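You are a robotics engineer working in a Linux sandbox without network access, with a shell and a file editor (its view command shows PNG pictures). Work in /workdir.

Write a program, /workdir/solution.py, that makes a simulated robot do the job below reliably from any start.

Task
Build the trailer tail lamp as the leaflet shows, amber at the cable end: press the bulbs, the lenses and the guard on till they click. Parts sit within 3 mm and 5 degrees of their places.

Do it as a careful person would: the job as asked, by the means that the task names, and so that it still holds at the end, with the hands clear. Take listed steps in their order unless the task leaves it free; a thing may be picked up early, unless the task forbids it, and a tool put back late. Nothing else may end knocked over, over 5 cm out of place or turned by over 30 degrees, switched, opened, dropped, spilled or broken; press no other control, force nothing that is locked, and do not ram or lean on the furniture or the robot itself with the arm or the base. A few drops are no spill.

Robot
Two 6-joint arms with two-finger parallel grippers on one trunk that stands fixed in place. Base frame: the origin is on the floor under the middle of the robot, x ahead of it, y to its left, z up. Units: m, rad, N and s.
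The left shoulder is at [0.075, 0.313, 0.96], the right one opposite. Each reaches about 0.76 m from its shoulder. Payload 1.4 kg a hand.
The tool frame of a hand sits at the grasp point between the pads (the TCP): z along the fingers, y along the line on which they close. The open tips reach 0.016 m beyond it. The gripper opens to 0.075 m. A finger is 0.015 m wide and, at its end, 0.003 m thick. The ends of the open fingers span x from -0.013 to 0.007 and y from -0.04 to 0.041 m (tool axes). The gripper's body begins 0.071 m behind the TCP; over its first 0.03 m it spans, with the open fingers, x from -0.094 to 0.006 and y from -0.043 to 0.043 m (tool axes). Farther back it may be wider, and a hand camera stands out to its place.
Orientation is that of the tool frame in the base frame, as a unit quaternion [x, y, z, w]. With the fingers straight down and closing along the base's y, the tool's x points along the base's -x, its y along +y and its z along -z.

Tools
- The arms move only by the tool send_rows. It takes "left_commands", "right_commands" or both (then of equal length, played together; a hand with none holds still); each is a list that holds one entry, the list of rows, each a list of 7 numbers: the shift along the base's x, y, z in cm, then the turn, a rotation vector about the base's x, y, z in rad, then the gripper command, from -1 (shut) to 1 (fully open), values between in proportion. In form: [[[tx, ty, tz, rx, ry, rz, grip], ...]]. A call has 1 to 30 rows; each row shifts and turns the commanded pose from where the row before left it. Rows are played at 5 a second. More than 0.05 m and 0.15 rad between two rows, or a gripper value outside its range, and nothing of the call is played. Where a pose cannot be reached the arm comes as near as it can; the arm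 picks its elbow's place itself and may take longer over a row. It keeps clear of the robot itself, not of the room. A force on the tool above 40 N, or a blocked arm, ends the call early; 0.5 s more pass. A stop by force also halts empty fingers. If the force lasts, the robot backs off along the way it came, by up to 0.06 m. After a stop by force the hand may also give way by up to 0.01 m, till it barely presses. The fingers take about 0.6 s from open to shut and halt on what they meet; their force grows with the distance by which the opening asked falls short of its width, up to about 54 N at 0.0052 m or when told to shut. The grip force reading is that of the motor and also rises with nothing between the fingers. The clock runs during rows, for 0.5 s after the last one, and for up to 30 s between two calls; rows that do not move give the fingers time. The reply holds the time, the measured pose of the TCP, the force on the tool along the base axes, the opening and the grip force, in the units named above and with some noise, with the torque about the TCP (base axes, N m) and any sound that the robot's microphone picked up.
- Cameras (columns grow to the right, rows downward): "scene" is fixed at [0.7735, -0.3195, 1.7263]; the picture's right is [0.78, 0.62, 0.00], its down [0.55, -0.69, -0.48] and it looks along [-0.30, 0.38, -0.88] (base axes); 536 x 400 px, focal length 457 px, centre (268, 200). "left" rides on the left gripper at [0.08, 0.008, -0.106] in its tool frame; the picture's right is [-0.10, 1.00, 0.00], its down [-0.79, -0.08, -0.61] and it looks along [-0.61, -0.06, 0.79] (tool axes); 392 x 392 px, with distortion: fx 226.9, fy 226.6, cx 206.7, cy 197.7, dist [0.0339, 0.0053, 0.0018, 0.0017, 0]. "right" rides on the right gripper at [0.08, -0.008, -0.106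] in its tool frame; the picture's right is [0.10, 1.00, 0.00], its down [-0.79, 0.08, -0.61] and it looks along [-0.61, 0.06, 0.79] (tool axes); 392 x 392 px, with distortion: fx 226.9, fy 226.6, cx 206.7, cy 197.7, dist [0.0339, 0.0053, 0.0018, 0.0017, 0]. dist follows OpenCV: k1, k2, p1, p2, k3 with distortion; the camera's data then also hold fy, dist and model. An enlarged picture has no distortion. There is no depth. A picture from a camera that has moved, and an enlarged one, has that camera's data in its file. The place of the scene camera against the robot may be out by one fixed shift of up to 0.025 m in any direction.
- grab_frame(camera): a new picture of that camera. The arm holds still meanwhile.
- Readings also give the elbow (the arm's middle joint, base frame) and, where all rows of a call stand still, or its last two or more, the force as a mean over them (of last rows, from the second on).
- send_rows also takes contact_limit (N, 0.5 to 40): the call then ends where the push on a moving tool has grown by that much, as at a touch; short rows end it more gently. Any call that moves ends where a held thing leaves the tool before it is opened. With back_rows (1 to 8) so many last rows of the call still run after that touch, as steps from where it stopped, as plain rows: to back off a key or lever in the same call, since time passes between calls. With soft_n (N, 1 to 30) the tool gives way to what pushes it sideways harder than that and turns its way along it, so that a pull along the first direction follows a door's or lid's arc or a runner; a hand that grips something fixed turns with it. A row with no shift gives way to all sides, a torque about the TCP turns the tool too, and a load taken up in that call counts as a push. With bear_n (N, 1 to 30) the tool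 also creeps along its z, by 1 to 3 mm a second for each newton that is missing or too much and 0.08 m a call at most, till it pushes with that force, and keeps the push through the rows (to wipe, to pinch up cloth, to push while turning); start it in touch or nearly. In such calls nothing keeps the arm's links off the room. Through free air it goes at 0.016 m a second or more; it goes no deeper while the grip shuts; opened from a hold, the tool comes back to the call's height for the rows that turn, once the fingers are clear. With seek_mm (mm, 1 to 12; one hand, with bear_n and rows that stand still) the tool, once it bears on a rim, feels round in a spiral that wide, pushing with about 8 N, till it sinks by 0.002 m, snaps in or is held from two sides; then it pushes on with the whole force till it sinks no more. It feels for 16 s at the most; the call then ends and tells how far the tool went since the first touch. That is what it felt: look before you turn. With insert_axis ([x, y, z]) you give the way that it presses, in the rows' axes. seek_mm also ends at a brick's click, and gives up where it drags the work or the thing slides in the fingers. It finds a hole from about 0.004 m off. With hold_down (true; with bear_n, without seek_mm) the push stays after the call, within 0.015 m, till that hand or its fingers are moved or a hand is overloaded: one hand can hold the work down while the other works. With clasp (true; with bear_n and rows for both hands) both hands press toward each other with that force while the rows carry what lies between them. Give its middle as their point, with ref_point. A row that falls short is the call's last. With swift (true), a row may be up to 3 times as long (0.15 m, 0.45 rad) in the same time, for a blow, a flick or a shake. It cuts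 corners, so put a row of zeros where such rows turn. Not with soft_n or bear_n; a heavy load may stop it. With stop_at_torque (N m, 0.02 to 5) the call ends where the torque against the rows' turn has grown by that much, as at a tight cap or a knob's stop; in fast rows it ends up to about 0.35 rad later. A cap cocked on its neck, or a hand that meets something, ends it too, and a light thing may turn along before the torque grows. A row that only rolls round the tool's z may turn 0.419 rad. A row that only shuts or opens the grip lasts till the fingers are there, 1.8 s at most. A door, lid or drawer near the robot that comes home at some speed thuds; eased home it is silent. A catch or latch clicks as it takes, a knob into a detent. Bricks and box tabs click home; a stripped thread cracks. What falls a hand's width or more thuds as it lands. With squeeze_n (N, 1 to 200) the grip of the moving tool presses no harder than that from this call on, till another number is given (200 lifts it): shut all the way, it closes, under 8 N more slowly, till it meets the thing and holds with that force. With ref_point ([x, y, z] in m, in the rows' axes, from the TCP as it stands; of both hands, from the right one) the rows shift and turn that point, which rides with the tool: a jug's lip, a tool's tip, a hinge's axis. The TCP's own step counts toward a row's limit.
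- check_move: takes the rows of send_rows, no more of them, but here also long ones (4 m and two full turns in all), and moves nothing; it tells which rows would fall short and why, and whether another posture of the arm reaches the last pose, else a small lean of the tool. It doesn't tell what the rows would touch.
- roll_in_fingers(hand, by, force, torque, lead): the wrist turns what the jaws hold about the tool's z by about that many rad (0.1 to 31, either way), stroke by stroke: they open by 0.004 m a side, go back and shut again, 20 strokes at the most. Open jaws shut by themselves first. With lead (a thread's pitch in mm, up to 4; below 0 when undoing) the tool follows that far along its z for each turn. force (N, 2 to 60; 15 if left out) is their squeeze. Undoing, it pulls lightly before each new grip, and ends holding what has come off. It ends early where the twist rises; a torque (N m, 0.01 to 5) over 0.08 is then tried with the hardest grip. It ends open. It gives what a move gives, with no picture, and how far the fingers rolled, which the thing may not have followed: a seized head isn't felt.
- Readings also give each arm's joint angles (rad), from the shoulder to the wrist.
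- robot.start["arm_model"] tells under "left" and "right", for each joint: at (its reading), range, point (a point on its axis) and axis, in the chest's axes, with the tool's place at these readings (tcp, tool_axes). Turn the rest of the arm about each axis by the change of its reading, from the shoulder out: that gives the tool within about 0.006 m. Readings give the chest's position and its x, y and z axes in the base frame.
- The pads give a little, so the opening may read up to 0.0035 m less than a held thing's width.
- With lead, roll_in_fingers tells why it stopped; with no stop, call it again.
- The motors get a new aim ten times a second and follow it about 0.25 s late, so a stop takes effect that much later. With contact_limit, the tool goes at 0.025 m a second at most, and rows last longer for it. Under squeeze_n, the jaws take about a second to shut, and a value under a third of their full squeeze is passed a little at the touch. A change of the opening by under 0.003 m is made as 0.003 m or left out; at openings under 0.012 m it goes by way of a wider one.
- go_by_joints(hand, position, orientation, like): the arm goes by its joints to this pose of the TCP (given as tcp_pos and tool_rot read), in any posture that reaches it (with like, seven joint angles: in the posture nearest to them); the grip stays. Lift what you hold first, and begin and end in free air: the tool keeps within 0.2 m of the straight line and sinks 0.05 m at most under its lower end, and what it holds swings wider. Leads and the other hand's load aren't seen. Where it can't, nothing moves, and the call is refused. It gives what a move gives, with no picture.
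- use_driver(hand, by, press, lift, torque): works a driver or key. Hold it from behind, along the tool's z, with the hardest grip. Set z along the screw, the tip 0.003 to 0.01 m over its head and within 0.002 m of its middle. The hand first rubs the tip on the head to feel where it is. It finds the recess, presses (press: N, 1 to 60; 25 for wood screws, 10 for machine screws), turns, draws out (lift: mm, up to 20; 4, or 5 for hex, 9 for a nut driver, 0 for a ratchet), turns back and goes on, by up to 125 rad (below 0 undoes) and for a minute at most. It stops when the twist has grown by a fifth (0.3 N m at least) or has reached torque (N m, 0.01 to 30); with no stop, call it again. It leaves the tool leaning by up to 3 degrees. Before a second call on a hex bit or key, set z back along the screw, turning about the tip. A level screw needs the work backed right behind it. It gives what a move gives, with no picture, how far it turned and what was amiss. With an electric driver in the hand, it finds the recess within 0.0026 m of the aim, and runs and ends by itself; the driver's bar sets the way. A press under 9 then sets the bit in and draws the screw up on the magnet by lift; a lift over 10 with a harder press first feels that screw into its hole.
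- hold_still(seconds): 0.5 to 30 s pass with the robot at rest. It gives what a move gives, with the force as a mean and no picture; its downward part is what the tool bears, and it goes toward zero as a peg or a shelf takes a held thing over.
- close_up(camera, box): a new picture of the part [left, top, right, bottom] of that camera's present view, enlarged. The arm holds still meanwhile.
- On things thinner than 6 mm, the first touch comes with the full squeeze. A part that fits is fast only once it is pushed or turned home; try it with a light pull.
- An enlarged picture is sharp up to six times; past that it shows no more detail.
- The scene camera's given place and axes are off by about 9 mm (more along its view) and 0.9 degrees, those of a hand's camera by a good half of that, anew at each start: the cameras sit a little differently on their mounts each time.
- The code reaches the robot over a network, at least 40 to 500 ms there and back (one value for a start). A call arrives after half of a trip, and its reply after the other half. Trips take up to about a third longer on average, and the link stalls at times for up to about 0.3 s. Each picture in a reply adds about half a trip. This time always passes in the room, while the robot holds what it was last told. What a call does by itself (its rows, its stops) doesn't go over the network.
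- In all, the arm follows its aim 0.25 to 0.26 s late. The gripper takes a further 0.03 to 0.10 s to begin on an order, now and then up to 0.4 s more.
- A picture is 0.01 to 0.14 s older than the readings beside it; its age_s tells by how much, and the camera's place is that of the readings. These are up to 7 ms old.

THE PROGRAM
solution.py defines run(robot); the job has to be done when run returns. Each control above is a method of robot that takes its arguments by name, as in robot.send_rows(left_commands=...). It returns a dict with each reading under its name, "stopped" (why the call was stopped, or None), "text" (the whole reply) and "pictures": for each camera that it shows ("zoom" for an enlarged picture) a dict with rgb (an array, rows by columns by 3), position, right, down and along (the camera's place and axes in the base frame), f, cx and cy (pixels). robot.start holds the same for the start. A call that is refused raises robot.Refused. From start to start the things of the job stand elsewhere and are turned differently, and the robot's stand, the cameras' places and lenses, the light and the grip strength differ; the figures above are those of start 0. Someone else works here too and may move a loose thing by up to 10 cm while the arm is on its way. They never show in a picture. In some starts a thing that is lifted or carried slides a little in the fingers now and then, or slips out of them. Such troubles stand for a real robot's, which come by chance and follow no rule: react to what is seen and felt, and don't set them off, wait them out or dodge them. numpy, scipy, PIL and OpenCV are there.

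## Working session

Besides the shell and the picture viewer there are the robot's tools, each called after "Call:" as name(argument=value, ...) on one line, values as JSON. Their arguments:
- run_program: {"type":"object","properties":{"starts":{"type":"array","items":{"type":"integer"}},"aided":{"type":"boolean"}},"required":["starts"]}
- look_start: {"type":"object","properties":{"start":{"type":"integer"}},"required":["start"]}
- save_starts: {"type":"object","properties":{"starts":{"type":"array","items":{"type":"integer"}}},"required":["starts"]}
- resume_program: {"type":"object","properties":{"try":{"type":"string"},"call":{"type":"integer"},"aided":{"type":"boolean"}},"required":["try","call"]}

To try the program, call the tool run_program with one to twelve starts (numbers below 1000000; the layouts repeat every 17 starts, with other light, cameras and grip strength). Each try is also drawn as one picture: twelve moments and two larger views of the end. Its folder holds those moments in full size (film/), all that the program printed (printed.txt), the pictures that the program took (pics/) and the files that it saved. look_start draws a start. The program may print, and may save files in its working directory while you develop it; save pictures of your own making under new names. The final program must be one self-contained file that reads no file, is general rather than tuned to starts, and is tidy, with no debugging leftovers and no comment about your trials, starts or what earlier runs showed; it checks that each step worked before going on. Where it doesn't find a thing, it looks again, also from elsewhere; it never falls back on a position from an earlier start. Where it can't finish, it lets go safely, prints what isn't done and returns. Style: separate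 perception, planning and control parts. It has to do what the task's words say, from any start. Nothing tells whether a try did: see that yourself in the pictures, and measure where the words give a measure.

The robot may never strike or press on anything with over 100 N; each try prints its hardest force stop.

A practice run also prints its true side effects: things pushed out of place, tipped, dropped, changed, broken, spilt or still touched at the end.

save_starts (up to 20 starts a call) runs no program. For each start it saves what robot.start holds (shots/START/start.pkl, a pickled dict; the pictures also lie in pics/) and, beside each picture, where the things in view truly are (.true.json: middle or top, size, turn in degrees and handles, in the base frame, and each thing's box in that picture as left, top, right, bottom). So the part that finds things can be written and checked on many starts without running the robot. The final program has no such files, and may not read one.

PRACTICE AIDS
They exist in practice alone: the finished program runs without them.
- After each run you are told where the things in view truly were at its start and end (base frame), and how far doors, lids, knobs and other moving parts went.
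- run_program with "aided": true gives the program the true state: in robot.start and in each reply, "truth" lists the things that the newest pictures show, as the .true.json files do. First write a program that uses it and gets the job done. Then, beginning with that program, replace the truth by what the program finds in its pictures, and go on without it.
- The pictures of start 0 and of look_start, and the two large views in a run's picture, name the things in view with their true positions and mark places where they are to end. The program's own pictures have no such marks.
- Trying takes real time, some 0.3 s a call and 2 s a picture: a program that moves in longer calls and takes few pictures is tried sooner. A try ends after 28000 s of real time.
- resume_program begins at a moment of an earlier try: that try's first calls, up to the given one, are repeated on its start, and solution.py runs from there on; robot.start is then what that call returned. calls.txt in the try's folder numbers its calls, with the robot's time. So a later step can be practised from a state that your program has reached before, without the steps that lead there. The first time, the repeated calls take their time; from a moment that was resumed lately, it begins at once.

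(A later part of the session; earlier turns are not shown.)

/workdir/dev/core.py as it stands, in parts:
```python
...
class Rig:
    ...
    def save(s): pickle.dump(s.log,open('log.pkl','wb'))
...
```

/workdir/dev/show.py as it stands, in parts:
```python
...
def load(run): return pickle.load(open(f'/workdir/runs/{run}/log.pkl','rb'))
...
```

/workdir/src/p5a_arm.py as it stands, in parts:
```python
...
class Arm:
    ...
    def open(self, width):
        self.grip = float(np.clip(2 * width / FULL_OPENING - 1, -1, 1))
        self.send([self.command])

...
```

```bash
cd /workdir && python - <<'E'
from PIL import Image, ImageDraw
import glob,json
ns=[619,661,708,871,923,977,1036,1039,1044]
W=Image.new('RGB',(500*3,500*3))
for i,n in enumerate(ns):
    f=glob.glob(f'/workdir/runs/065_start150/pics/{n}_*.png')[0]
    m=Image.open(f);print(n,m.size,{k:v for k,v in json.load(open(f[:-3]+'json')).items() if k in('position','along','f')})
    m=m.resize((500,500));ImageDraw.Draw(m).text((5,5),str(n),fill='yellow');W.paste(m,((i%3)*500,(i//3)*500))
W.save('/workdir/v/a.png')
E
```

```text
619 (392, 392) {'position': [0.581, -0.0868, 0.8272], 'along': [0.6824, 0.729, 0.0538], 'f': 415.0}
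661 (392, 392) {'position': [0.5891, -0.0949, 0.8267], 'along': [0.6214, 0.7818, 0.0517], 'f': 411.5}
708 (392, 392) {'position': [0.5696, -0.0825, 0.8252], 'along': [0.7316, 0.673, 0.1093], 'f': 411.4}
871 (392, 392) {'position': [0.605, -0.1067, 0.8287], 'along': [0.4787, 0.872, 0.1026], 'f': 404.2}
923 (392, 392) {'position': [0.4352, 0.7138, 0.8345], 'along': [-0.6022, 0.7976, 0.0375], 'f': 391.1}
977 (392, 392) {'position': [0.6036, -0.1077, 0.8243], 'along': [0.4856, 0.8685, 0.0992], 'f': 413.2}
1036 (392, 392) {'position': [0.577, -0.0844, 0.8245], 'along': [0.6839, 0.728, 0.0484], 'f': 416.9}
1039 (392, 392) {'position': [0.584, -0.0937, 0.7939], 'along': [0.6483, 0.7595, 0.054], 'f': 425.0}
1044 (392, 392) {'position': [0.5771, -0.0975, 0.7943], 'along': [0.6546, 0.7559, -0.0003], 'f': 521.7}
```

View /workdir/v/a.png

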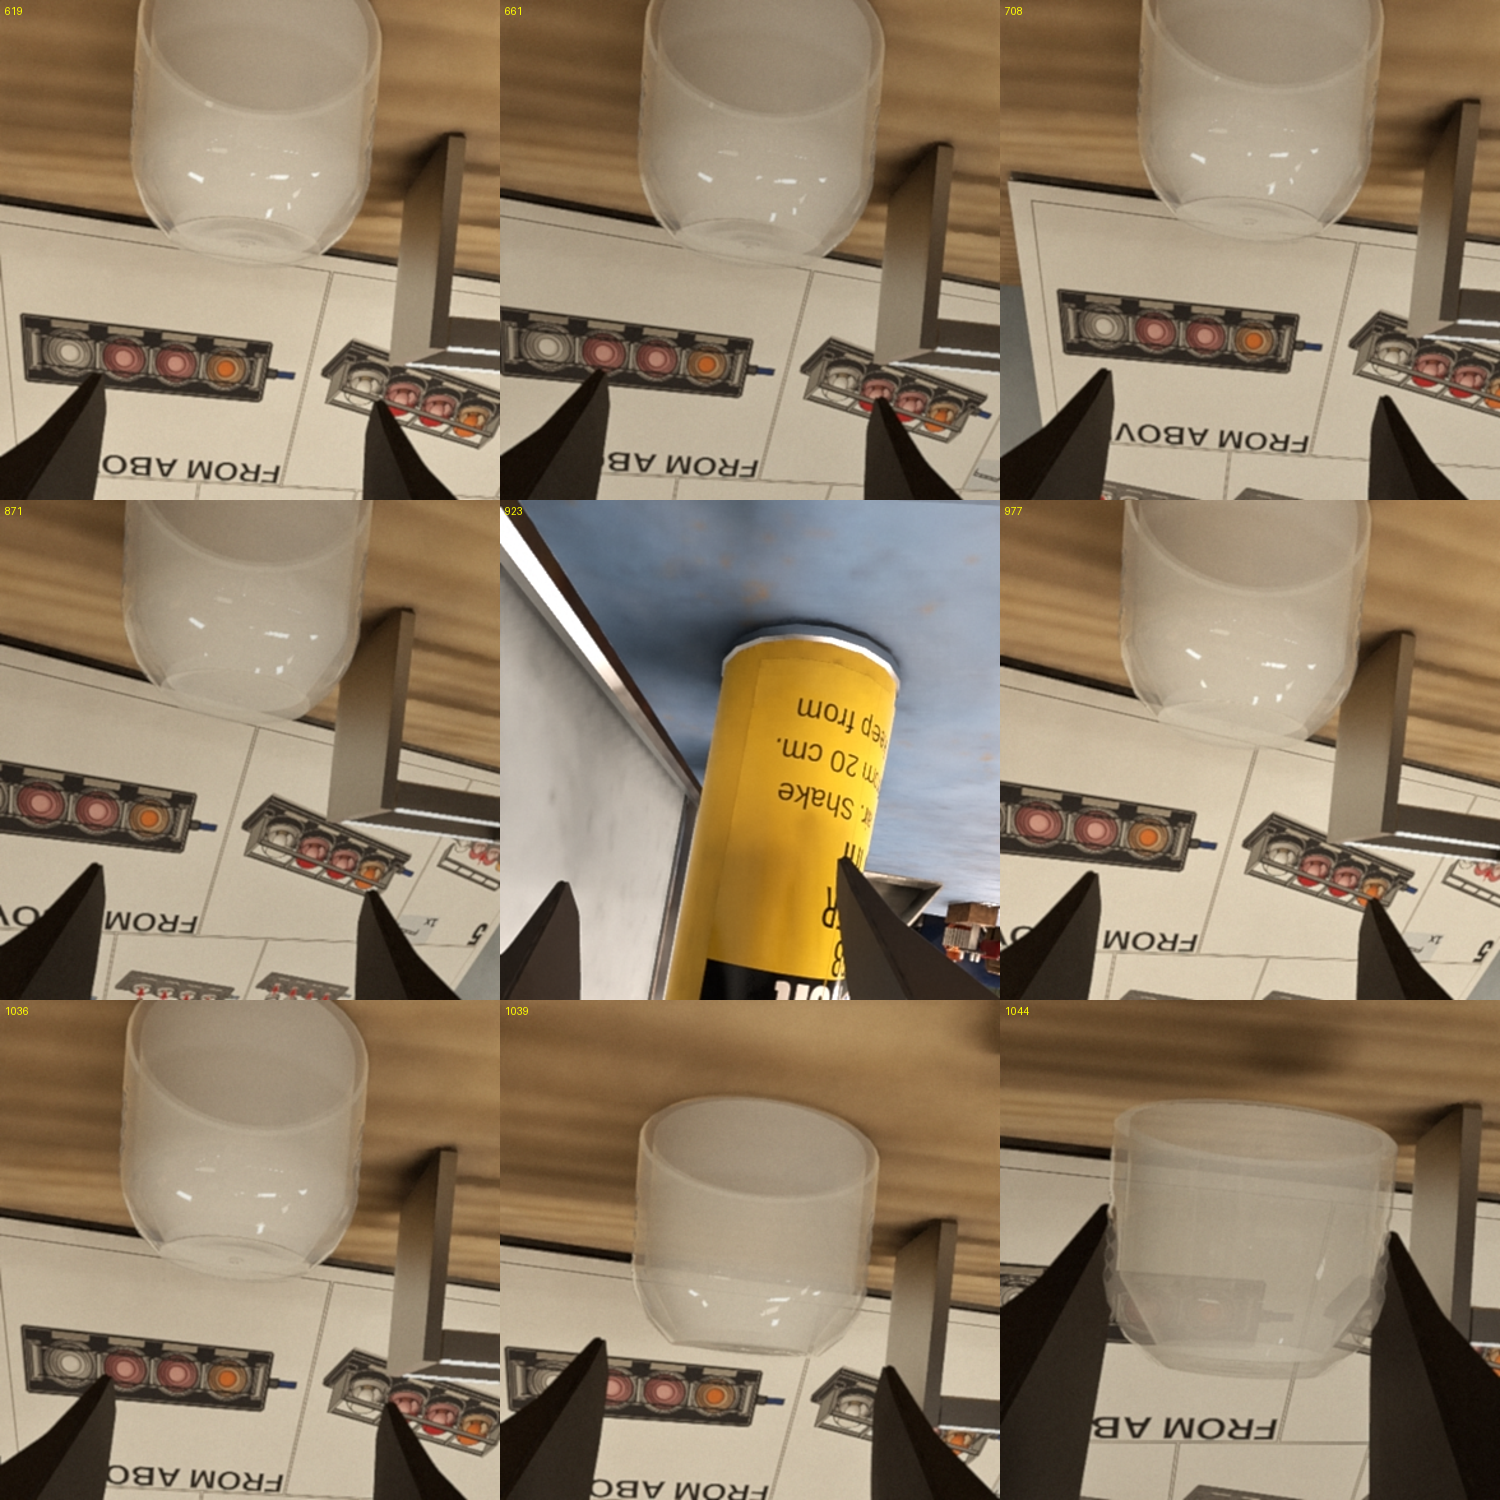

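```bash
cd /workdir && cat src/p3b_shapes.py
```

```text
# ======================================================================================================
# Perception, 2: the shapes of the parts and of the hand
# ======================================================================================================

# Colours, as their differences in redness, blueness and brightness from the bench.
METAL, PAPER, BLACK, ORANGE = (-0.1, 0.17, 0.0), (-0.08, 0.13, 0.05), (-0.1, 0.17, -0.25), (0.4, -0.3, -0.15)


@functools.lru_cache(maxsize=1)
def grain(size):
    """Faint noise, which keeps a blank part of a picture from matching anything."""
    return np.random.default_rng(0).normal(0, 0.02, size).astype(np.float32)


class Plan:
    """A coarse picture of a shape from above, painted from boxes: (x range, y range, colour)."""

    def __init__(self, half_size, height, step, boxes):
        self.height, self.step = height, step
        xs, ys = (np.arange(-round(half / step), round(half / step) + 1) * step for half in half_size)
        self.image = np.zeros((len(ys), len(xs), 3), np.float32)
        for box_x, box_y, colour in boxes:
            cover_x, cover_y = (np.clip(np.minimum(v - low, high - v) / step + 0.5, 0, 1)
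                                for v, (low, high) in ((xs, box_x), (ys, box_y)))
            self.image += np.outer(cover_y, cover_x)[..., None] * (colour - self.image)
        self.image = cv2.GaussianBlur(self.image, (0, 0), 1.0)

    @classmethod
    def spot(cls, radius, height, colour):
        side = (-0.85 * radius, 0.85 * radius)
        return cls((1.9 * radius, 1.9 * radius), height, radius / 5, [(side, side, colour)])

    def match(self, flat):
        return cv2.matchTemplate(flat + grain(flat.shape), self.image, cv2.TM_CCOEFF_NORMED)


class Rim:
    """A plan that is only a round edge, of any colour."""

    def __init__(self, radius, height):
        self.height, self.step = height, radius / 16
        y, x = np.mgrid[-20:21, -20:21]
        band, direction = np.exp(-0.5 * ((np.hypot(x, y) - 16) / 1.5) ** 2), np.arctan2(y, x)
        self.image = np.float32(np.dstack([np.cos(2 * direction) * band, np.sin(2 * direction) * band]) / band.sum())

    def match(self, flat):
        return cv2.matchTemplate(np.dstack(edge_maps(flat, 0.015)[2:]), self.image, cv2.TM_CCORR)


class Shape:
    """What a kind of thing looks like; outline(eye) gives its edges as seen from a place in its own frame."""
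    map = "colour"          # the picture's map in which they are sought
    contrast = 0.02         # the step in that map which counts as a clear edge
    yaws = (0.0,)           # the turns at which its plans are tried
    guesses = 16            # how many of their best matches are followed up
    height_doubt = 0.003    # how far a fit may move it up or down
    rests = (pose(),)       # the poses in which it is laid out on the bench
    falls = ()              # the ways in which it may lie after a fall, each a stack of poses
    perches = ()            # and those in which it may then stand on other things
    seat = 0.0              # the height of its origin in the housing's frame, once it is home
    in_well = ()            # the ways in which it may come to lie in a well, in the frame of its seat; upright first
    feet = ((0, 0, 0),)     # the points that go first into its seat
    least_quality = 0.6     # of a fit that counts as a find

    @property
    def points(self):
        return np.concatenate([solid.points for solid in self.bulk])

    @property
    def bulk(self):
        """The room that a hand has to keep out of."""
        return self.solids

    def edge_doubt(self, points):
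        """How far a glossy surface may move the edges at these points in or out."""
        return 0.0


class Housing(Shape):
    """Its origin is on the bench under the plate's middle; x runs away from the cable."""
    name, middle, size = "housing", (0, 0, 0.02), 0.2
    WELLS, PITCH = (-0.102, -0.034, 0.034, 0.102), 0.068
    FLOOR, SOCKET_TOP, RIM = 0.020, 0.032, 0.034
    CABLE = [*itertools.product((-0.195, -0.19, -0.185), (-0.0035, -0.002, 0, 0.002, 0.0035), [0.011])]
    SPINE = [(x, 0, 0.02) for x in np.linspace(-0.2, 0.16, 7)]
    map, contrast, least_quality = "grey", 0.03, 0.7
    yaws, rests = circle(72), (pose(), pose(rot_z(np.pi)))
    solids = ([Solid.box((-0.16, 0.16), (-0.047, 0.047), (0, 0.0195)),
               Solid.box((-0.2, -0.16), (-0.008, 0.008), (0, 0.018))]
              + [Solid.round([(0.0322, 0), (0.0322, 0.0335)], x) for x in WELLS]
              + [Solid.box((s * 0.1384, s * 0.1536), (-0.027, 0.027), (0, 0.0315)) for s in (-1, 1)])
    plans = [Plan((0.19, 0.065), 0.024, 0.004,
                  [((-0.16, 0.16), (-0.047, 0.047), BLACK)]
                  + [((x - 0.022, x + 0.022), (-0.043, -0.034), PAPER) for x in WELLS]
                  + [((x - 0.009, x + 0.009), (-0.009, 0.009), METAL) for x in WELLS])]

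    def outline(self, eye):
        labels = [oblong((x - 0.022, x + 0.022), (-0.043, -0.034), 0.0201, (10, 4), -1) for x in self.WELLS]
        plate = oblong((-0.16, 0.16), (-0.047, 0.047), 0.016, (40, 10), 1)
        towards = unit(eye - plate[:, :3])
        side_on = (towards * plate[:, 6:9]).sum(1)
        plate[side_on > 0, 2] = 0.003
        plate = plate[(side_on > -0.9 * towards[:, 2]) & (side_on < 0)]
        top = oblong((-0.156, 0.156), (-0.043, 0.043), self.FLOOR, (30, 8), 1)
        towards = unit(eye - top[:, :3])
        top = top[(towards * top[:, 6:9]).sum(1) < -1.1 * towards[:, 2]]
        low = unhidden(np.concatenate(labels + [plate, top]), self.solids[2:], eye)
        sockets = [np.r_[ring(0.011, self.SOCKET_TOP, 24, -1, x), ring(0.0078, 0.0313, 16, 1, x)] for x in self.WELLS]
        rims = [np.r_[facing(ring(0.0322, self.RIM, 28, -1, x), eye, -0.1),
                      facing(ring(0.0287, self.RIM, 28, 1, x), eye, -0.1)]
                for x in self.WELLS]
        return np.concatenate([low] + rims + sockets)


class Block(Shape):
    """The cork block for the bulbs. Its origin is on the bench under its middle; x runs along it."""
    name, middle, size = "block", (0, 0, 0.018), 0.13
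    HOLES = (-0.084, -0.028, 0.028, 0.084)
    HOLE_FLOOR, TOP = 0.005, 0.018
    yaws, guesses = circle(90)[:45], 12
    solids = [Solid.box((-0.106, 0.106), (-0.022, 0.022), (0, TOP)),
              Solid.box((-0.126, 0.126), (-0.011, 0.011), (0, 0.003)),
              Solid.box((-0.121, 0.121), (-0.005, 0.005), (0, 0.006))]
    plans = [Plan((0.135, 0.032), TOP, 0.003,
                  [((-0.126, 0.126), (-0.011, 0.011), METAL), ((-0.106, 0.106), (-0.022, 0.022), (0.04, 0, -0.06))]
                  + [((x - 0.007, x + 0.007), (-0.007, 0.007), (0, 0.08, -0.3)) for x in HOLES])]

    def outline(self, eye):
        tabs = unhidden(oblong((-0.126, 0.126), (-0.011, 0.011), 0.002, (56, 5)), self.solids[:1], eye)
        return np.concatenate([oblong((-0.106, 0.106), (-0.022, 0.022), self.TOP, (24, 6)),
                               tabs[np.abs(tabs[:, 0]) > 0.106]]
                              + [ring(0.0076, self.TOP, 16, 0, x) for x in self.HOLES])


class Leaflet(Shape):
    """Its origin is the middle of its face's lower edge; y runs to its back."""
    name, middle, size = "leaflet", (0, 0, 0), 0.3
    FACE = [(-0.21, 0, 0.002), (0.21, 0, 0.002), (0.21, 0.153, 0.265), (-0.21, 0.153, 0.265)]
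    contrast, yaws, guesses, least_quality = 0.03, circle(90), 3, 0.7
    solids = [Solid(FACE + [(-0.21, 0.193, 0), (0.21, 0.193, 0)])]
    plans = [Plan((0.24, 0.035), 0.0, 0.005, [((-0.21, 0.21), (0, 0.035), PAPER)])]

    def outline(self, eye):
        return np.concatenate([line(self.FACE[k - 1], self.FACE[k], n) for k, n in enumerate((20, 40, 20))])


# Sections of a finger in the tool frame: z, the x of its back edge, and its thickness.
FINGER = np.array([(0.016, -0.013, 0.003), (0, -0.0215, 0.006), (-0.02, -0.037, 0.01), (-0.041, -0.054, 0.02),
                   (-0.054, -0.096, 0.029), (-0.07, -0.096, 0.029)])
FINGER_FRONT = 0.007
PALM = Solid.box((-0.098, 0.007), (-0.047, 0.047), (-0.105, -0.064))
TRUNK = [Solid.box((-0.08, 0.16), (-0.44, 0.44), (0.8, 0.85)), Solid.box((-0.08, 0.01), (-0.035, 0.035), (0.85, 1.6)),
         *(Solid.box((x - 0.04, x + 0.04), (y - 0.04, y + 0.04), (0.85, 1.0)) for x, y, _ in ARM_FOOT.values())]


def hand_solids(width, margin=0.0015):
    """The gripper's body and its fingers, in the tool frame."""
    return [PALM] + [Solid([(x, side * (width / 2 + y), z + margin) for z, back, thick in FINGER[pair]
                            for x in (back, FINGER_FRONT + margin) for y in (-margin, thick + margin)])
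                     for side in (-1, 1) for pair in ([0, 2], [2, 3], [3, 4, 5])]


def arm_solids(model, q):
    """An arm's links, the motor that stands out from its wrist, and its hand, roughly."""
    joints, axes, tcp = skeleton(model.side, q + model.offsets(q))
    hand = apply(tcp, [(-0.03, 0, -0.06), (0.06, 0, -0.11), (0, 0, -0.02)])
    ends = apply(model.foot, np.array([*joints[1:5], joints[4] - 0.06 * axes[4], joints[4], *hand]))
    return [Solid(np.r_[a + 0.05 * CORNERS, b + 0.05 * CORNERS]) for a, b in zip(ends, ends[1:])]
```

```bash
cd /workdir && cp solution.py /tmp/solution_065.py && cp -r src /tmp/src_065 && ./build.sh && cat src/p3d_bench.py
```

```text
2860 solution.py


# ======================================================================================================
# Perception, 3: finding the things on the bench
# ======================================================================================================

# How many there are of each kind and colour; each kind is sought before those that it may hide.
STOCK = {(LEAFLET, ""): 1, (GUARD, ""): 1, (LENS, "amber"): 1, (LENS, "red"): 2, (LENS, "clear"): 1,
         (REFLECTOR, ""): 4, (BLOCK, ""): 1, (BULB, "amber"): 1, (BULB, "clear"): 3}
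SURE = 0.67     # a find of less quality may be a mistake
SEARCH_GRID = np.array([*itertools.product(np.arange(0.18, 0.83, 0.04), np.arange(-0.76, 0.77, 0.04),
                                           [BENCH_Z + 0.02])])


@dataclass(eq=False)
class Thing:
    shape: Shape
    pose: np.ndarray
    colour: str = ""
    quality: float = 0.0    # of the best fit so far
    detail: float = 0.0     # pixels per metre in the picture that gave its pose

    @property
    def middle(self):
        return apply(self.pose, self.shape.middle)

    @property
    def solids(self):
        return [solid.placed(self.pose) for solid in self.shape.solids]

    @property
    def is_aloft(self):
        return at_rest(self.shape, self.pose) is self.pose

    def sits_on(self, seat):
        return self.pose[2, 2] > 0.99 and gap(self.pose, seat)[0] < 0.008


def paint_at(view, points, percentile=50):
    """The logarithms of red, green and blue at these points."""
    pixels = np.clip(np.round(view.project(points)).astype(int), 0, view.size - 1)
    return np.percentile(np.log(view.rgb[pixels[:, 1], pixels[:, 0]] + 20.0), percentile, axis=0)


def colour_of(view, shape, m):
    if shape not in (LENS, BULB):
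        return ""
    points = apply(m, shape.middle + 0.55 * shape.RADIUS * CORNERS)
    if shape is BULB:   # its brass cap may stand before the glass, or shine through it
        points = np.r_[points, apply(m, 0.85 * shape.RADIUS * CORNERS)]
        points = points[~shape.solids[0].placed(m).hides(1.5 * points - 0.5 * view.eye, view.eye)]
    red, green, blue = paint_at(view, points)
    return "clear" if red - blue < 0.9 else "red" if green - blue < 0.35 * (red - blue) else "amber"


def find_housing(view, centre, radius, mounted=(), hints=()):
    """The housing's best fit within radius of centre. Its blue cable tells which way round it lies.

    mounted: the bodies on it, in its own frame. hints: poses near which it is likely to be.
    """
    def tried(m, reach=0.015, swing=0.06):
        fit = best_fit(view, HOUSING, m @ pose(rot_z(np.arange(-swing, swing + 0.01, 0.03))), reach,
                       [0.03, 0.03, 0.02, 0.05, 0.05, 0.1], [solid.placed(m) for solid in mounted])
        cable = apply(fit.pose, HOUSING.CABLE)
        red, _, blue = paint_at(view, cable)
        fit.quality += 0.2 * (blue - red > 0.3 and view.shows(cable).all())
        return fit

    def rank(fit):
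        """The wells are all alike, so a fit that has some of them outside the picture may be off by whole wells."""
        outline = apply(fit.pose, HOUSING.outline(apply(inverse(fit.pose), view.eye))[:, :3])
        hinted = any(gap(fit.pose, hint)[0] < 0.01 for hint in hints)
        return fit.quality + 0.5 * view.shows(outline).mean() + 0.05 * hinted

    guesses = match_plan(view, HOUSING.plans[0], centre, radius, HOUSING.yaws, 5)
    fits = [tried(guess @ rest) for guess in guesses for rest in HOUSING.rests]
    fits += [tried(hint, 0.05, 0.3) for hint in hints]
    if fits:
        best = max(fits, key=lambda fit: fit.quality)
        fits += [tried(best.pose @ pose(at=(wells * HOUSING.PITCH, 0, 0))) for wells in range(-3, 4)]
    return max((fit for fit in fits if fit.quality > HOUSING.least_quality), key=rank, default=None)


def count_wells(views, fits):
    """The housing's fits in several views, all shifted by that number of whole wells which suits the views best."""
    def shifted_fits(wells):
        shift = pose(at=(wells * HOUSING.PITCH, 0, 0))
        return [best_fit(view, HOUSING, [fit.pose @ shift], 0.004, [0.02] * 3 + [0.08] * 3)
                for view, fit in zip(views, fits)]

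    return max([fits, *map(shifted_fits, (-2, -1, 1, 2))], key=lambda each: sum(fit.quality for fit in each))


def seen_as(view, shape, fit):
    detail = view.detail(apply(fit.pose, shape.middle))
    return Thing(shape, fit.pose, colour_of(view, shape, fit.pose), fit.quality, detail)


def under_sight(view, shape, guess, height, rests):
    """A shape's poses in these rests, each with its middle on the line of sight to a point this high over a guess."""
    poses = guess @ np.array(rests)
    middles = apply(poses, shape.middle)
    return shifted(poses, view.at_height(view.project(guess[:3, 3] + UP * height), middles[:, 2:]) - middles)


def parts_in_well(view, shape, seat, solids):
    """For each way in which a part may lie in a well, the one that best explains what is seen at a seat."""
    spread = [0.001] * 3 + [0.03] * 3
    return [seen_as(view, shape, best_fit(view, shape, seat @ way, 0.002, spread, solids)) for way in shape.in_well]


def shows_socket(view, seat):
    """Whether the white ring of a bulb's socket is seen all round, as it is only in an empty well."""
    rings = np.array([ring(radius, HOUSING.SOCKET_TOP - BULB.seat, 24)[:, :3] for radius in (0.0062, 0.0095, 0.013)])
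    for nudge in itertools.product((-0.0008, 0, 0.0008), (-0.0008, 0, 0.0008), [0]):
        inside, top, outside = view.sample("grey", view.project(apply(seat, rings + nudge)))
        weakest, usual = np.percentile(top - (inside + outside) / 2, (8, 80))
        if weakest > max(0.04, 0.25 * usual):
            return True
    return False


def is_even(view, lens):
    """Whether nothing dark shows where a lens seems to be."""
    points = apply(lens.pose, LENS.middle + 0.013 * np.array([*itertools.product((-1, -0.5, 0, 0.5, 1), repeat=3)]))
    return paint_at(view, points)[0] - paint_at(view, points, 8)[0] < 0.4


def crossing(views, points):
    """The place nearest to the lines of sight from each view to its point."""
    across = np.array([1.002 * np.eye(3) - np.outer(*[unit(point - view.eye)] * 2)
                       for view, point in zip(views, points)])
    return np.linalg.solve(across.sum(0), turned(across, np.array(points)).sum(0))


def part_in_hand(view, shape, expected, tcp, firm, solids):
    """The fit of a held part, and whether that is plainly not where it was expected."""
    jaws, play = (tcp, 0.0004) if firm else (None, 0.003)
    if firm:    # its middle is midway between the pads
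        expected = shifted(expected, -apply(inverse(tcp) @ expected, shape.middle)[1] * tcp[:3, 1])
    spread = [0.0015, min(play, 0.0015), 0.0015] + [0.03] * 3
    fit = best_fit(view, shape, [expected], 0, spread, solids, 0.0007, 0, jaws)
    enough = 0.65
    if fit.support < 0.8:
        slides = [pose(rot_y(turn), (0, 0, depth))
                  for depth in (-0.004, 0, 0.005) for turn in np.linspace(-0.3, 0.3, 9)]
        starts = tcp @ np.array(slides) @ inverse(tcp) @ expected
        slid = best_fit(view, shape, starts, 0.008, [0.003, play, 0.003] + [0.06] * 3, solids, 0.0007, 0.1, jaws)
        before, after = (len(outline_in(view, shape, each.pose, solids)[0]) for each in (fit, slid))
        if slid.support * min(1, 1.2 * after / max(before, 1)) > fit.support + 0.12:    # few edges are easily matched
            fit, enough = slid, np.clip(fit.support + 0.2, 0.55, enough)
    return fit, fit.support > enough and outline_shift(view, shape, fit.pose, expected, solids) > 0.0005


def tipped_guard(view, guess, solids):
    """The guard's best fit near a guess, at any lean to either side."""
    turns = (rot_z(np.linspace(-0.06, 0.06, 7))[:, None] @ rot_y(np.array([-0.08, 0, 0.08]))).reshape(-1, 3, 3)
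    middle, spread = pose(at=GUARD.middle), [0.02, 0.02, 0.015] + [0.15] * 3
    ways = [pose(turns @ rot_x(lean), UP * (0.036 + 0.04 * np.cos(lean))) @ inverse(middle)
            for lean in np.radians((-90, -60, -30, 30, 60, 90))]
    fits = [best_fit(view, GUARD, under_sight(view, GUARD, guess, GUARD.RAIL_PLAN.height, way), 0.03, spread, solids)
            for way in ways]
    changes = np.array([pose(rot_x(turn), (x, 0, 0))
                        for turn in np.linspace(-0.4, 0.4, 7) for x in np.linspace(-0.068, 0.068, 5)])
    for _ in range(2):
        starts = max(fits, key=lambda fit: fit.quality).pose @ middle @ changes @ inverse(middle)
        fits.append(best_fit(view, GUARD, starts, 0.017, spread, solids))
    return max(fits, key=lambda fit: fit.quality)


def nearest_rest(shape, m):
    """The nearest pose in which a shape can lie still on the bench."""
    rest = min(itertools.chain(shape.rests, *shape.falls), key=lambda rest: abs(rest[2, 2] - m[2, 2]))
    axis = unit(m[:3, 2] * (1, 1, 0)) * np.hypot(*rest[:2, 2]) + UP * rest[2, 2]
    return pose(turn_between(m[:3, 2], axis) @ m[:3, :3], (*m[:2, 3], BENCH_Z + rest[2, 3]))


def at_rest(shape, m):
    """A pose as it must be if the shape lies on the bench; unchanged if it plainly lies on something else."""
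    rested = nearest_rest(shape, m)
    raised = (apply(m, shape.feet) - apply(rested, shape.feet))[:, 2].max()
    return rested if raised < 0.011 and gap(m, rested)[1] < 0.3 else m


class Bench:
    """What is known of the things on the bench."""

    def __init__(self):
        self.housing = None
        self.loose = []     # also the leaflet and the block
        self.fitted = []    # parts on the housing, each with its pose in the housing's frame
        self.lost = []      # parts that are no longer where they were last known to be
        self.phantoms = []  # finds that a closer look did not bear out
        self.ground = []    # points at which things have been seen to lie
        self.looks = np.zeros(len(SEARCH_GRID))     # how well each place has been searched
        self.searches = 0   # since the last loss; the more there were, the likelier it is that the part has fallen over

    def stock(self, shape, colour=None):
        return [thing for thing in self.loose if thing.shape is shape and colour in (None, thing.colour)]

    def wanted(self, shape, colour):
        return STOCK.get((shape, colour), 0) - sum((p.shape, p.colour) == (shape, colour) for p, _ in self.fitted)

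    def missing(self, least_quality=0.0):
        return [kind for kind in STOCK
                if sum(thing.quality >= least_quality for thing in self.stock(*kind)) < self.wanted(*kind)]

    def is_lost(self, shape):
        return any(part.shape is shape for part in self.lost)

    def things(self, but=()):
        return [thing for thing in [self.housing, *self.loose, *(part for part, _ in self.fitted)] if thing not in but]

    def solids(self, but=()):
        return [solid for thing in self.things(but) for solid in thing.solids]

    def screens(self, part):
        """The solids that may hide a part. In a well, those that it is nested with do not."""
        nest = [thing for thing, _ in self.fitted
                if part.shape.in_well and flat_distance(thing.middle, part.middle) < 0.025]
        return self.solids(but=[part, *nest])

    def bulk(self, but=()):
        return [solid.placed(thing.pose) for thing in self.things(but) for solid in thing.shape.bulk]

    def parts_near(self, point, distance):
        return [thing for thing in self.loose if thing.shape not in (LEAFLET, BLOCK)
                and flat_distance(apply(thing.pose, thing.shape.points), point).min() < distance]

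    def beyond_ground(self, points):
        """How far points are outside the part of the bench on which things have been seen to lie."""
        hull = ConvexHull([self.housing.middle[:2], *self.ground], qhull_options="QJ").equations
        return (points[..., :2] @ hull[:, :2].T + hull[:, 2]).max(-1)

    def mounted(self):
        return [solid.placed(seat) for part, seat in self.fitted for solid in part.shape.solids]

    def move_housing(self, m):
        self.housing = Thing(HOUSING, on_bench(*m[:2, 3], heading(m[:3, 0])))
        for part, seat in self.fitted:
            part.pose = self.housing.pose @ seat

    def lose(self, part, refuted=False):
        """Notes that a part has to be found anew. If a bulb was mistaken, so may the block have been."""
        self.loose = [thing for thing in self.loose if thing is not part]
        self.searches = 0
        if refuted:
            self.phantoms.append(part)
            self.doubt(self.stock(BLOCK) if part.shape is BULB else [])
        if part.quality >= SURE or not refuted:
            self.lost.append(part)
            self.looks[:] = 0

    def doubt(self, things):
        """Notes that things may have moved. Till they are seen again, the hands still keep off their places."""
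        for thing in things:
            thing.quality = 0.0
            self.looks[flat_distance(SEARCH_GRID, thing.middle) < 0.15] = 0
        self.lost += things

    def search(self, view, centre, radius, robot_solids):
        """Takes in what a view shows, within radius of centre, of the kinds that are missing or in doubt."""
        for shape in dict.fromkeys(shape for shape, _ in self.missing(SURE)):
            if shape is BULB and not self.stock(BLOCK):
                continue
            view.known_edges.clear()    # they take much memory
            solids = robot_solids + self.solids(but=self.stock(shape))
            hiding = robot_solids if shape is GUARD else solids
            for plan in shape.plans:
                for guess in match_plan(view, plan, centre, radius, shape.yaws, shape.guesses, hiding):
                    finds = [self.try_guess(view, shape, solids, *way)
                             for way in self.rests_at(view, shape, guess, plan.height)]
                    self.take_in(view, max(finds, key=lambda find: find.quality))
        seen = (np.linalg.norm(SEARCH_GRID - centre, axis=1) < radius) & view.shows(SEARCH_GRID, self.solids())
        for offset in rot_z(circle(4)) @ (0.03, 0, 0):
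            seen &= view.shows(SEARCH_GRID + offset, robot_solids, border=10)
        self.looks += seen * np.minimum(1, view.detail(SEARCH_GRID) / 900) ** 2
        self.searches += 1
        self.lost = [part for part in self.lost if any(shape is part.shape for shape, _ in self.missing(SURE))]

    def search_tops(self, views, shape, centre):
        """Takes in the part on the housing or the block on which several views agree best."""
        fits = [self.refit_housing(view, []) for view in views]
        for view, fit in zip(views, fits):
            view.locate(self.housing.pose @ inverse(fit.pose) @ view.pose if fit.support > 0.55 else view.pose)
        finds = [self.cross_check(views, found) for view in views
                 for found in self.on_tops(view, shape, centre) if found.quality > 0.5]
        seats = self.free_seats(shape)
        best = max(finds, key=lambda found: found.quality + 0.04 * any(map(found.sits_on, seats)), default=None)
        if best and best.quality > 0.64:
            self.take_in(views[0], best)

    def search_tipped_guard(self, views, centre):
        """Takes in the guard at the lean on which several views agree. One may show it leaning the wrong way."""
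        def rated(m):
            fits = [best_fit(view, GUARD, [m], 0.01, [0.005] * 3 + [0.02] * 3, solids) for view in views]
            return Thing(GUARD, at_rest(GUARD, m), quality=np.mean(sorted(fit.quality for fit in fits)[-3:]))

        solids = self.solids(but=self.stock(GUARD))
        fits = [tipped_guard(view, guess, solids) for view in views
                for plan, count in ((GUARD.plans[0], 4), (GUARD.RAIL_PLAN, 2))
                for guess in match_plan(view, plan, centre, 0.25, GUARD.yaws, count)]
        finds = [rated(fit.pose) for fit in fits if fit.quality > 0.6]
        best = max(finds, key=lambda found: found.quality, default=None)
        if best and best.quality * self.credit(best) > 0.58:
            best.quality = max(best.quality, SURE)
            self.loose = [thing for thing in self.loose if thing.shape is not GUARD] + [best]

    def free_seats(self, shape):
        taken = sum(part.shape is shape for part, _ in self.fitted)
        return [self.housing.pose @ pose(at=(x, 0, shape.seat)) for x in HOUSING.WELLS[taken:]]

    def tops(self):
        return [self.housing, *self.stock(BLOCK)]

    def is_over_tops(self, point):
        return any(solid.holds(point, 0.03) for thing in self.tops() for solid in thing.solids[:2])

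    def clashes(self, found):
        """Whether a find reaches into the housing's plate or the block, or is a part that is known already."""
        points = apply(found.pose, found.shape.points)
        return (any(body.holds(point, -0.004) for thing in self.tops() for body in thing.solids[:1] for point in points)
                or any(flat_distance(thing.middle, found.middle) < 0.7 * found.shape.size
                       for thing in self.things() if thing.shape is found.shape and thing.quality >= SURE))

    def on_tops(self, view, shape, centre):
        """What one view suggests of such parts in the wells, or any way up on the housing or the block."""
        for seat in self.free_seats(shape):
            yield from parts_in_well(view, shape, seat, self.screens(Thing(shape, seat)))
        for plan in shape.plans:
            guesses = [guess for guess in match_plan(view, plan, centre, 0.2, shape.yaws, 30)
                       if self.is_over_tops(guess[:3, 3])]
            for guess, way in itertools.product(guesses[:10], shape.perches):
                starts = under_sight(view, shape, guess, plan.height, way)
                solids = self.screens(Thing(shape, starts[0]))
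                fit = best_fit(view, shape, starts, 0.013, [0.02, 0.02, 0.008] + [0.15] * 3, solids)
                yield seen_as(view, shape, fit)

    def cross_check(self, views, found):
        """A find, placed and rated by all views that show it. Among the housing's many edges, one proves little."""
        def fits_near(m, reach):
            spread = [reach] * 3 + [0.06] * 3
            return [seen_as(view, shape, best_fit(view, shape, [m], reach, spread, solids)) for view in views]

        shape, solids = found.shape, self.screens(found)
        top = found.middle + shape.RADIUS * (0.6 * UP + 0.3 * CORNERS)
        views = [view for view in views if view.shows(top, solids).mean() > 0.7]
        if len(views) < 2:
            return Thing(shape, found.pose)
        middle = crossing(views, [each.middle for each in fits_near(found.pose, 0.2 * shape.size)])
        found.pose = shifted(found.pose, middle - found.middle)
        if self.clashes(found):
            return Thing(shape, found.pose)
        ratings = [each.quality * (0.6 if shape is LENS and not is_even(view, each) else 1)
                   for view, each in zip(views, fits_near(found.pose, 0.001))]
        found.quality = self.credit(found) * np.mean(ratings)
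        for seat in self.free_seats(BULB) if shape is BULB else ():
            if flat_distance(seat[:3, 3], found.middle) < 0.025:
                found.quality *= 0 if any(shows_socket(view, seat) for view in views) else 1.15
        return found

    def refit_housing(self, view, solids):
        """The housing's fit close to where it is known to be, behind these and the known solids."""
        solids = solids + self.solids(but=[self.housing])
        return best_fit(view, HOUSING, [self.housing.pose], 0.012, [0.005] * 3 + [0.02] * 3, solids)

    def rests_at(self, view, shape, guess, height):
        """The ways in which a shape may lie where its plan was matched: stacks of poses, each with its odds."""
        if len(shape.yaws) > 1:
            poses = guess @ pose(rot_z(np.linspace(-0.02, 0.02, 9) / shape.size))
        else:
            poses = under_sight(view, shape, guess, height, shape.rests)
        if shape is BULB:
            x, y, _ = apply(inverse(self.stock(BLOCK)[0].pose), poses[0, :3, 3])
            poses = poses[:1] if np.hypot(np.subtract(Block.HOLES, x), y).min() < 0.009 else poses[1:]
        if not self.is_lost(shape):
            return [(poses, 1)]
        ways = [(way, min(0.92, 0.76 + 0.04 * self.searches)) for way in shape.falls]
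        below = apply(guess, np.linspace(shape.feet[0], shape.feet[-1], 9))
        if shape is GUARD and any(solid.holds(point, 0.04)
                                  for solid in self.solids(but=self.stock(GUARD)) for point in below):
            ways += [(way, 0.95) for way in GUARD.perches]
        return [(poses, 1), *((under_sight(view, shape, guess, height, way), odds) for way, odds in ways)]

    def try_guess(self, view, shape, solids, starts, odds):
        spread = [0.02, 0.02, shape.height_doubt, 0.02, 0.02, 0.3]
        found = seen_as(view, shape, best_fit(view, shape, starts, 0.01 + 0.08 * shape.size, spread, solids))
        found.pose = at_rest(shape, found.pose)
        found.quality *= odds * self.credit(found)
        if shape.size < 0.05 and any(solid.holds(found.middle, 0.3 * shape.size) for solid in solids):
            found.quality *= 0.6
        return found

    def credit(self, found):
        """A find counts for less if one like it has been refuted."""
        alike = [other for other in self.phantoms
                 if other.shape is found.shape and other.pose[:3, 2] @ found.pose[:3, 2] > 0.8]
        refuted = any(np.linalg.norm(other.middle - found.middle) < 0.5 * found.shape.size for other in alike)
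        return 0.8 if refuted else 1.0

    def take_in(self, view, found):
        """Adds a find that is good enough, unless a better one of the same thing or enough of its kind are known."""
        shape, sight = found.shape, unit(found.middle - view.eye)
        if found.quality < shape.least_quality:
            return
        if found.quality >= SURE:
            self.ground += list(apply(found.pose, shape.feet)[:, :2])
        for known in self.stock(shape):
            if np.linalg.norm(np.cross(known.middle - found.middle, sight)) < 0.7 * shape.size:
                if found.detail * found.quality ** 2 > known.detail * known.quality ** 2:
                    self.loose[self.loose.index(known)] = found
                found.quality = known.quality = max(found.quality, known.quality)
                return
        self.loose.append(found)
        rivals = self.stock(shape, found.colour)
        if len(rivals) > self.wanted(shape, found.colour):
            self.loose.remove(min(rivals, key=lambda thing: thing.quality))
```

Call:
run_program(starts=[150,155])

```text
start 150: the program ran to its end; ended at 2220 s after 964 calls; force stops 1, the hardest at 40 N; side effects: none; picture: runs/066_start150/film.png
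truly, at the start (base frame, m): tail lamp housing middle [0.458, 0.096, 0.757], turned -49.0 degrees; reflector middle [0.442, 0.446, 0.751], turned 116.0 degrees; reflector middle [0.31, 0.288, 0.751], turned 82.0 degrees; reflector middle [0.401, 0.355, 0.751], turned -97.0 degrees; reflector middle [0.234, 0.338, 0.751], turned -56.0 degrees; amber bulb middle [0.357, -0.072, 0.75], turned 122.0 degrees; amber lens middle [0.608, -0.167, 0.763], turned -44.0 degrees; clear bulb middle [0.215, 0.127, 0.75], turned -168.0 degrees; red lens middle [0.738, -0.175, 0.763], turned 172.0 degrees; clear bulb middle [0.445, -0.07, 0.765], turned -45.0 degrees; red lens middle [0.634, -0.082, 0.763], turned 50.0 degrees; clear bulb middle [0.284, -0.012, 0.751], turned -113.0 degrees; white lens middle [0.721, 0.03, 0.763], turned -33.0 degrees; stone guard middle [0.556, 0.181, 0.771], turned -44.0 degrees; leaflet middle [0.779, 0.224, 0.873], turned -54.0 degrees
truly, at the end (base frame, m): tail lamp housing middle [0.458, 0.096, 0.757], turned -49.0 degrees; reflector middle [0.537, 0.004, 0.769], turned -177.0 degrees; amber lens middle [0.404, 0.159, 0.785], turned -65.0 degrees; clear bulb middle [0.538, 0.004, 0.778], turned 144.0 degrees; red lens middle [0.493, 0.056, 0.785], turned -26.0 degrees; red lens middle [0.449, 0.107, 0.785], turned 115.0 degrees; white lens middle [0.538, 0.004, 0.785], turned -14.0 degrees; stone guard middle [0.471, 0.081, 0.789], turned -49.0 degrees; solenoid plunger middle [-0.166, 0.887, 0.77], turned -45.0 degrees
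Setback: the reflector is not where it was
Setback: the left arm was stopped: stopped in row 2 (left hand): the force on the tool passed its limit at 40 N (the readings are from after the stop); the commanded pose is now the measured one
Setback: the lens is not where it was
Setback: the lens is not where it was
Setback: the lens is not where it was
Setback: the fingers missed the lens
Setback: the lens is not where it was
The lamp is built.

start 155: the program ran to its end; ended at 1635 s after 778 calls; force stops 1, the hardest at 40 N; side effects: none; picture: runs/066_start155/film.png
truly, at the start (base frame, m): tail lamp housing middle [0.462, 0.031, 0.757], turned -39.0 degrees; reflector middle [0.498, 0.252, 0.751], turned -170.0 degrees; reflector middle [0.27, 0.227, 0.751], turned 33.0 degrees; reflector middle [0.403, 0.344, 0.751], turned 153.0 degrees; amber bulb middle [0.346, -0.14, 0.75], turned -71.0 degrees; amber lens middle [0.665, -0.34, 0.763], turned 102.0 degrees; clear bulb middle [0.244, -0.031, 0.75], turned -76.0 degrees; red lens middle [0.792, -0.136, 0.763], turned 136.0 degrees; clear bulb middle [0.512, -0.184, 0.75], turned 163.0 degrees; red lens middle [0.639, -0.14, 0.763], turned -73.0 degrees; clear bulb middle [0.405, -0.033, 0.75], turned 37.0 degrees; white lens middle [0.701, 0.052, 0.763], turned -4.0 degrees; stone guard middle [0.545, 0.098, 0.771], turned -45.0 degrees
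truly, at the end (base frame, m): tail lamp housing middle [0.464, 0.031, 0.757], turned -39.0 degrees; reflector middle [0.558, -0.046, 0.769], turned 66.0 degrees; amber lens middle [0.4, 0.083, 0.785], turned 135.0 degrees; red lens middle [0.506, -0.003, 0.785], turned -149.0 degrees; red lens middle [0.453, 0.04, 0.785], turned -99.0 degrees; clear bulb middle [0.558, -0.046, 0.778], turned 135.0 degrees; white lens middle [0.558, -0.046, 0.785], turned 4.0 degrees; stone guard middle [0.479, 0.018, 0.789], turned -39.0 degrees; solenoid plunger middle [-0.166, 0.817, 0.77], turned -45.0 degrees; carb cleaner can middle [0.29, 0.799, 0.838], turned -36.0 degrees; brake cleaner can middle [0.21, 0.896, 0.838], turned -50.0 degrees
Setback: the bulb did not go into its seat
Setback: the right arm was stopped: stopped in row 2 (right hand): the force on the tool passed its limit at 40 N (the readings are from after the stop); the commanded pose is now the measured one
Setback: the lens did not go into its seat
The lamp is built.
```

```bash
cd /workdir && for r in 066_start150 066_start155; do echo "#### $r"; grep -n -B9 -A2 "SETBACK the .* was stopped" runs/$r/trace.txt | cut -c1-260; done; grep -B7 "SETBACK the lens is not\|SETBACK the fingers missed" runs/066_start150/trace.txt | cut -c1-170
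```

```text
#### 066_start150
363- 344     fit bulb sup 0.71 q 0.63 [-0.1  0.5 -0.3] [-19.  14.   1.] creep 0.3
364- 344     fit bulb sup 0.58 q 0.52 [1.7 0.6 0.3] [  11.    6. -392.] creep 0.3
365- 344     fit bulb sup 0.42 q 0.49 [-3.  -4.3  0.8] [  9.   8. 394.] creep 0.3
366- 344     fit bulb sup 0.27 q 0.32 [-2.6 -1.5 -1.2] [ 11. -20. 300.] creep 0.3
367- 344     fit bulb sup 0.43 q 0.47 [  9.1 -11.   -0.8] [  -4.  -25. 3132.] creep 0.3
368- 344     fit bulb sup 0.55 q 0.57 [ 3.8 -4.3  0.2] [ -52.   32. 3140.] creep 0.3
369- 345     shut 0.0
370- 354     miss 3.0/6.3 0.7/-1.7 |
371- 354       TEXT ['stopped in row 2 (left hand): the force on the tool passed its limit at 40 N (the readings are from after the stop); the commanded pose is now the measured one']
372: 354 !!! SETBACK the left arm was stopped: stopped in row 2 (left hand): the force on the tool passed its limit at 40 N (the readings are from after the stop); the commanded pose is now the measured one
373- 354  PRESS left cost 0.5 tilt 29 az -14 at [484.  51. 786.] w 0
374- 356     scene guard 0.92 [ 0.  -1.7  1.9]
#### 066_start155
356- 367     fit bulb sup 0.73 q 0.58 [ 0.4  0.1 -0.4] [-6. 14.  2.] creep 0.2
357- 367     fit bulb sup 0.41 q 0.46 [ 9.3 -2.9 -2.8] [   37.    22. -1969.] creep 0.2
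358- 367     fit bulb sup 0.51 q 0.50 [ -2.5 -15.   -1.4] [ -21.   10. 1164.] creep 0.2
359- 367     fit bulb sup 0.40 q 0.38 [19.5 -7.  -1.8] [   23.   -12. -2336.] creep 0.2
360- 367     fit bulb sup 0.51 q 0.51 [12.7 -3.9 -1.8] [  -67.    20. -2306.] creep 0.2
361- 367     fit bulb sup 0.61 q 0.55 [ 5.9 -0.9  1.1] [  -43.     4. -2129.] creep 0.2
362- 368     shut 0.0
363- 375     miss 3.0/6.4 0.6/0.5 |
364- 375       TEXT ['heard: snap', 'stopped in row 2 (right hand): the force on the tool passed its limit at 40 N (the readings are from after the stop); the commanded pose is now the measured one']
365: 375 !!! SETBACK the right arm was stopped: stopped in row 2 (right hand): the force on the tool passed its limit at 40 N (the readings are from after the stop); the commanded pose is now the measured one
366- 375 === FIT bulb clear 0.102 t=817
367- 375  FETCH right cost 5.8 tilt 24 az -51 at [392. -35. 752.] w 24
 605     fit lens sup 0.56 q 0.53 [3.2 5.5 2.2] [-1. -5. 13.] creep 0.3
 605     fit lens sup 0.25 q 0.33 [12.8 13.1  3.3] [ -4.  -2. -36.] creep 0.3
 605     fit lens sup 0.55 q 0.53 [-3.1 -3.3  2.2] [-1. -4. -9.] creep 0.3
 605     fit lens sup 0.32 q 0.33 [-4.2 -4.4 -4.9] [ 1. -1.  6.] creep 0.3
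 605     fit lens sup 0.46 q 0.52 [10.2 16.5 -4. ] [  -2.   -4. -830.] creep 0.3
 605     fit lens sup 0.24 q 0.26 [32.1  9.2 -6.6] [    1.    -0. -2537.] creep 0.3
 605 !!! LOST lens [667.6   4.  740. ]
 605 !!! SETBACK the lens is not where it was
--
 657     fit lens sup 0.59 q 0.54 [3.3 1.2 2.2] [-4. -4. 33.] creep 0.2
 657     fit lens sup 0.57 q 0.53 [7.6 5.3 2.2] [-4. -4. 33.] creep 0.2
 657     fit lens sup 0.60 q 0.55 [-2.9 -2.8  2. ] [-1. -4. -7.] creep 0.2
 657     fit lens sup 0.28 q 0.31 [-4.2 -3.8 -5.1] [ -2.  -2. -12.] creep 0.2
 657     fit lens sup 0.41 q 0.50 [ 40.  -12.3  -4.3] [  -1.    0. 2387.] creep 0.2
 657     fit lens sup 0.26 q 0.30 [  7.8 -17.7  -1.2] [  -1.    2. 1395.] creep 0.2
 657 !!! LOST lens [667.7   7.2 740. ]
 657 !!! SETBACK the lens is not where it was
--
 736     fit lens sup 0.06 q 0.07 [ 5.9 21.8  2. ] [-1. -0. 36.] creep 0.4
 736     fit lens sup 0.08 q 0.09 [ 7.4 10.9  1.6] [ -0.   1. 629.] creep 0.4
 736     fit lens sup 0.11 q 0.13 [-1.5  8.6  0.8] [-1.  1.  2.] creep 0.4
 736     fit lens sup 0.06 q 0.11 [-6.   1.7  0. ] [-1.  0. -5.] creep 0.4
 736     fit lens sup 0.17 q 0.13 [ 9.1 23.1  1.1] [  -2.   -4. -943.] creep 0.4
 736     fit lens sup 0.06 q 0.11 [34.6 12.8 -1.7] [    3.     1. -2605.] creep 0.4
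 736 !!! LOST lens [606.3 154.1 768. ]
 736 !!! SETBACK the lens is not where it was
--
 781     fit lens sup 0.67 q 0.74 [ 4.7 -5.  -0.4] [-0.  8. 25.] creep 0.2
 781     fit lens sup 0.39 q 0.38 [-0.7 -2.8  0.3] [ 7.  2. 17.] creep 0.2
 781     fit lens sup 0.70 q 0.75 [ 1.4 -1.5 -0.5] [ -3.   6. -10.] creep 0.2
 781     fit lens sup 0.31 q 0.43 [-1.   1.6 -4. ] [0. 6. 4.] creep 0.2
 781     fit lens sup 0.31 q 0.28 [41.8 14.6 -8.1] [   -4.    -1. -2629.] creep 0.2
 781     fit lens sup 0.27 q 0.26 [6.8 2.7 1.9] [  0.  -0. 352.] creep 0.2
 783     miss v 5.2/-8.6(-6,2,2N) 5.2/-8.6(-6,2,2N)
 783 !!! SETBACK the fingers missed the lens
--
 789     fit lens sup 0.55 q 0.52 [5.5 6.4 1.9] [-2. -2. 24.] creep 0.3
 789     fit lens sup 0.55 q 0.52 [ 9.5 10.8  2. ] [-1. -2. -3.] creep 0.3
 789     fit lens sup 0.54 q 0.51 [-2.7 -3.1  1.8] [-2. -3. -0.] creep 0.3
 789     fit lens sup 0.26 q 0.33 [-4.7 -5.1 -6.3] [-4. -0. 18.] creep 0.3
 789     fit lens sup 0.43 q 0.47 [ 36.7 -20.4  -6.4] [   7.   -3. 2296.] creep 0.3
 789     fit lens sup 0.26 q 0.29 [33.1 15.6 -4.7] [    0.    -1. -2143.] creep 0.3
 789 !!! LOST lens [665.6   2.9 740. ]
 789 !!! SETBACK the lens is not where it was
```

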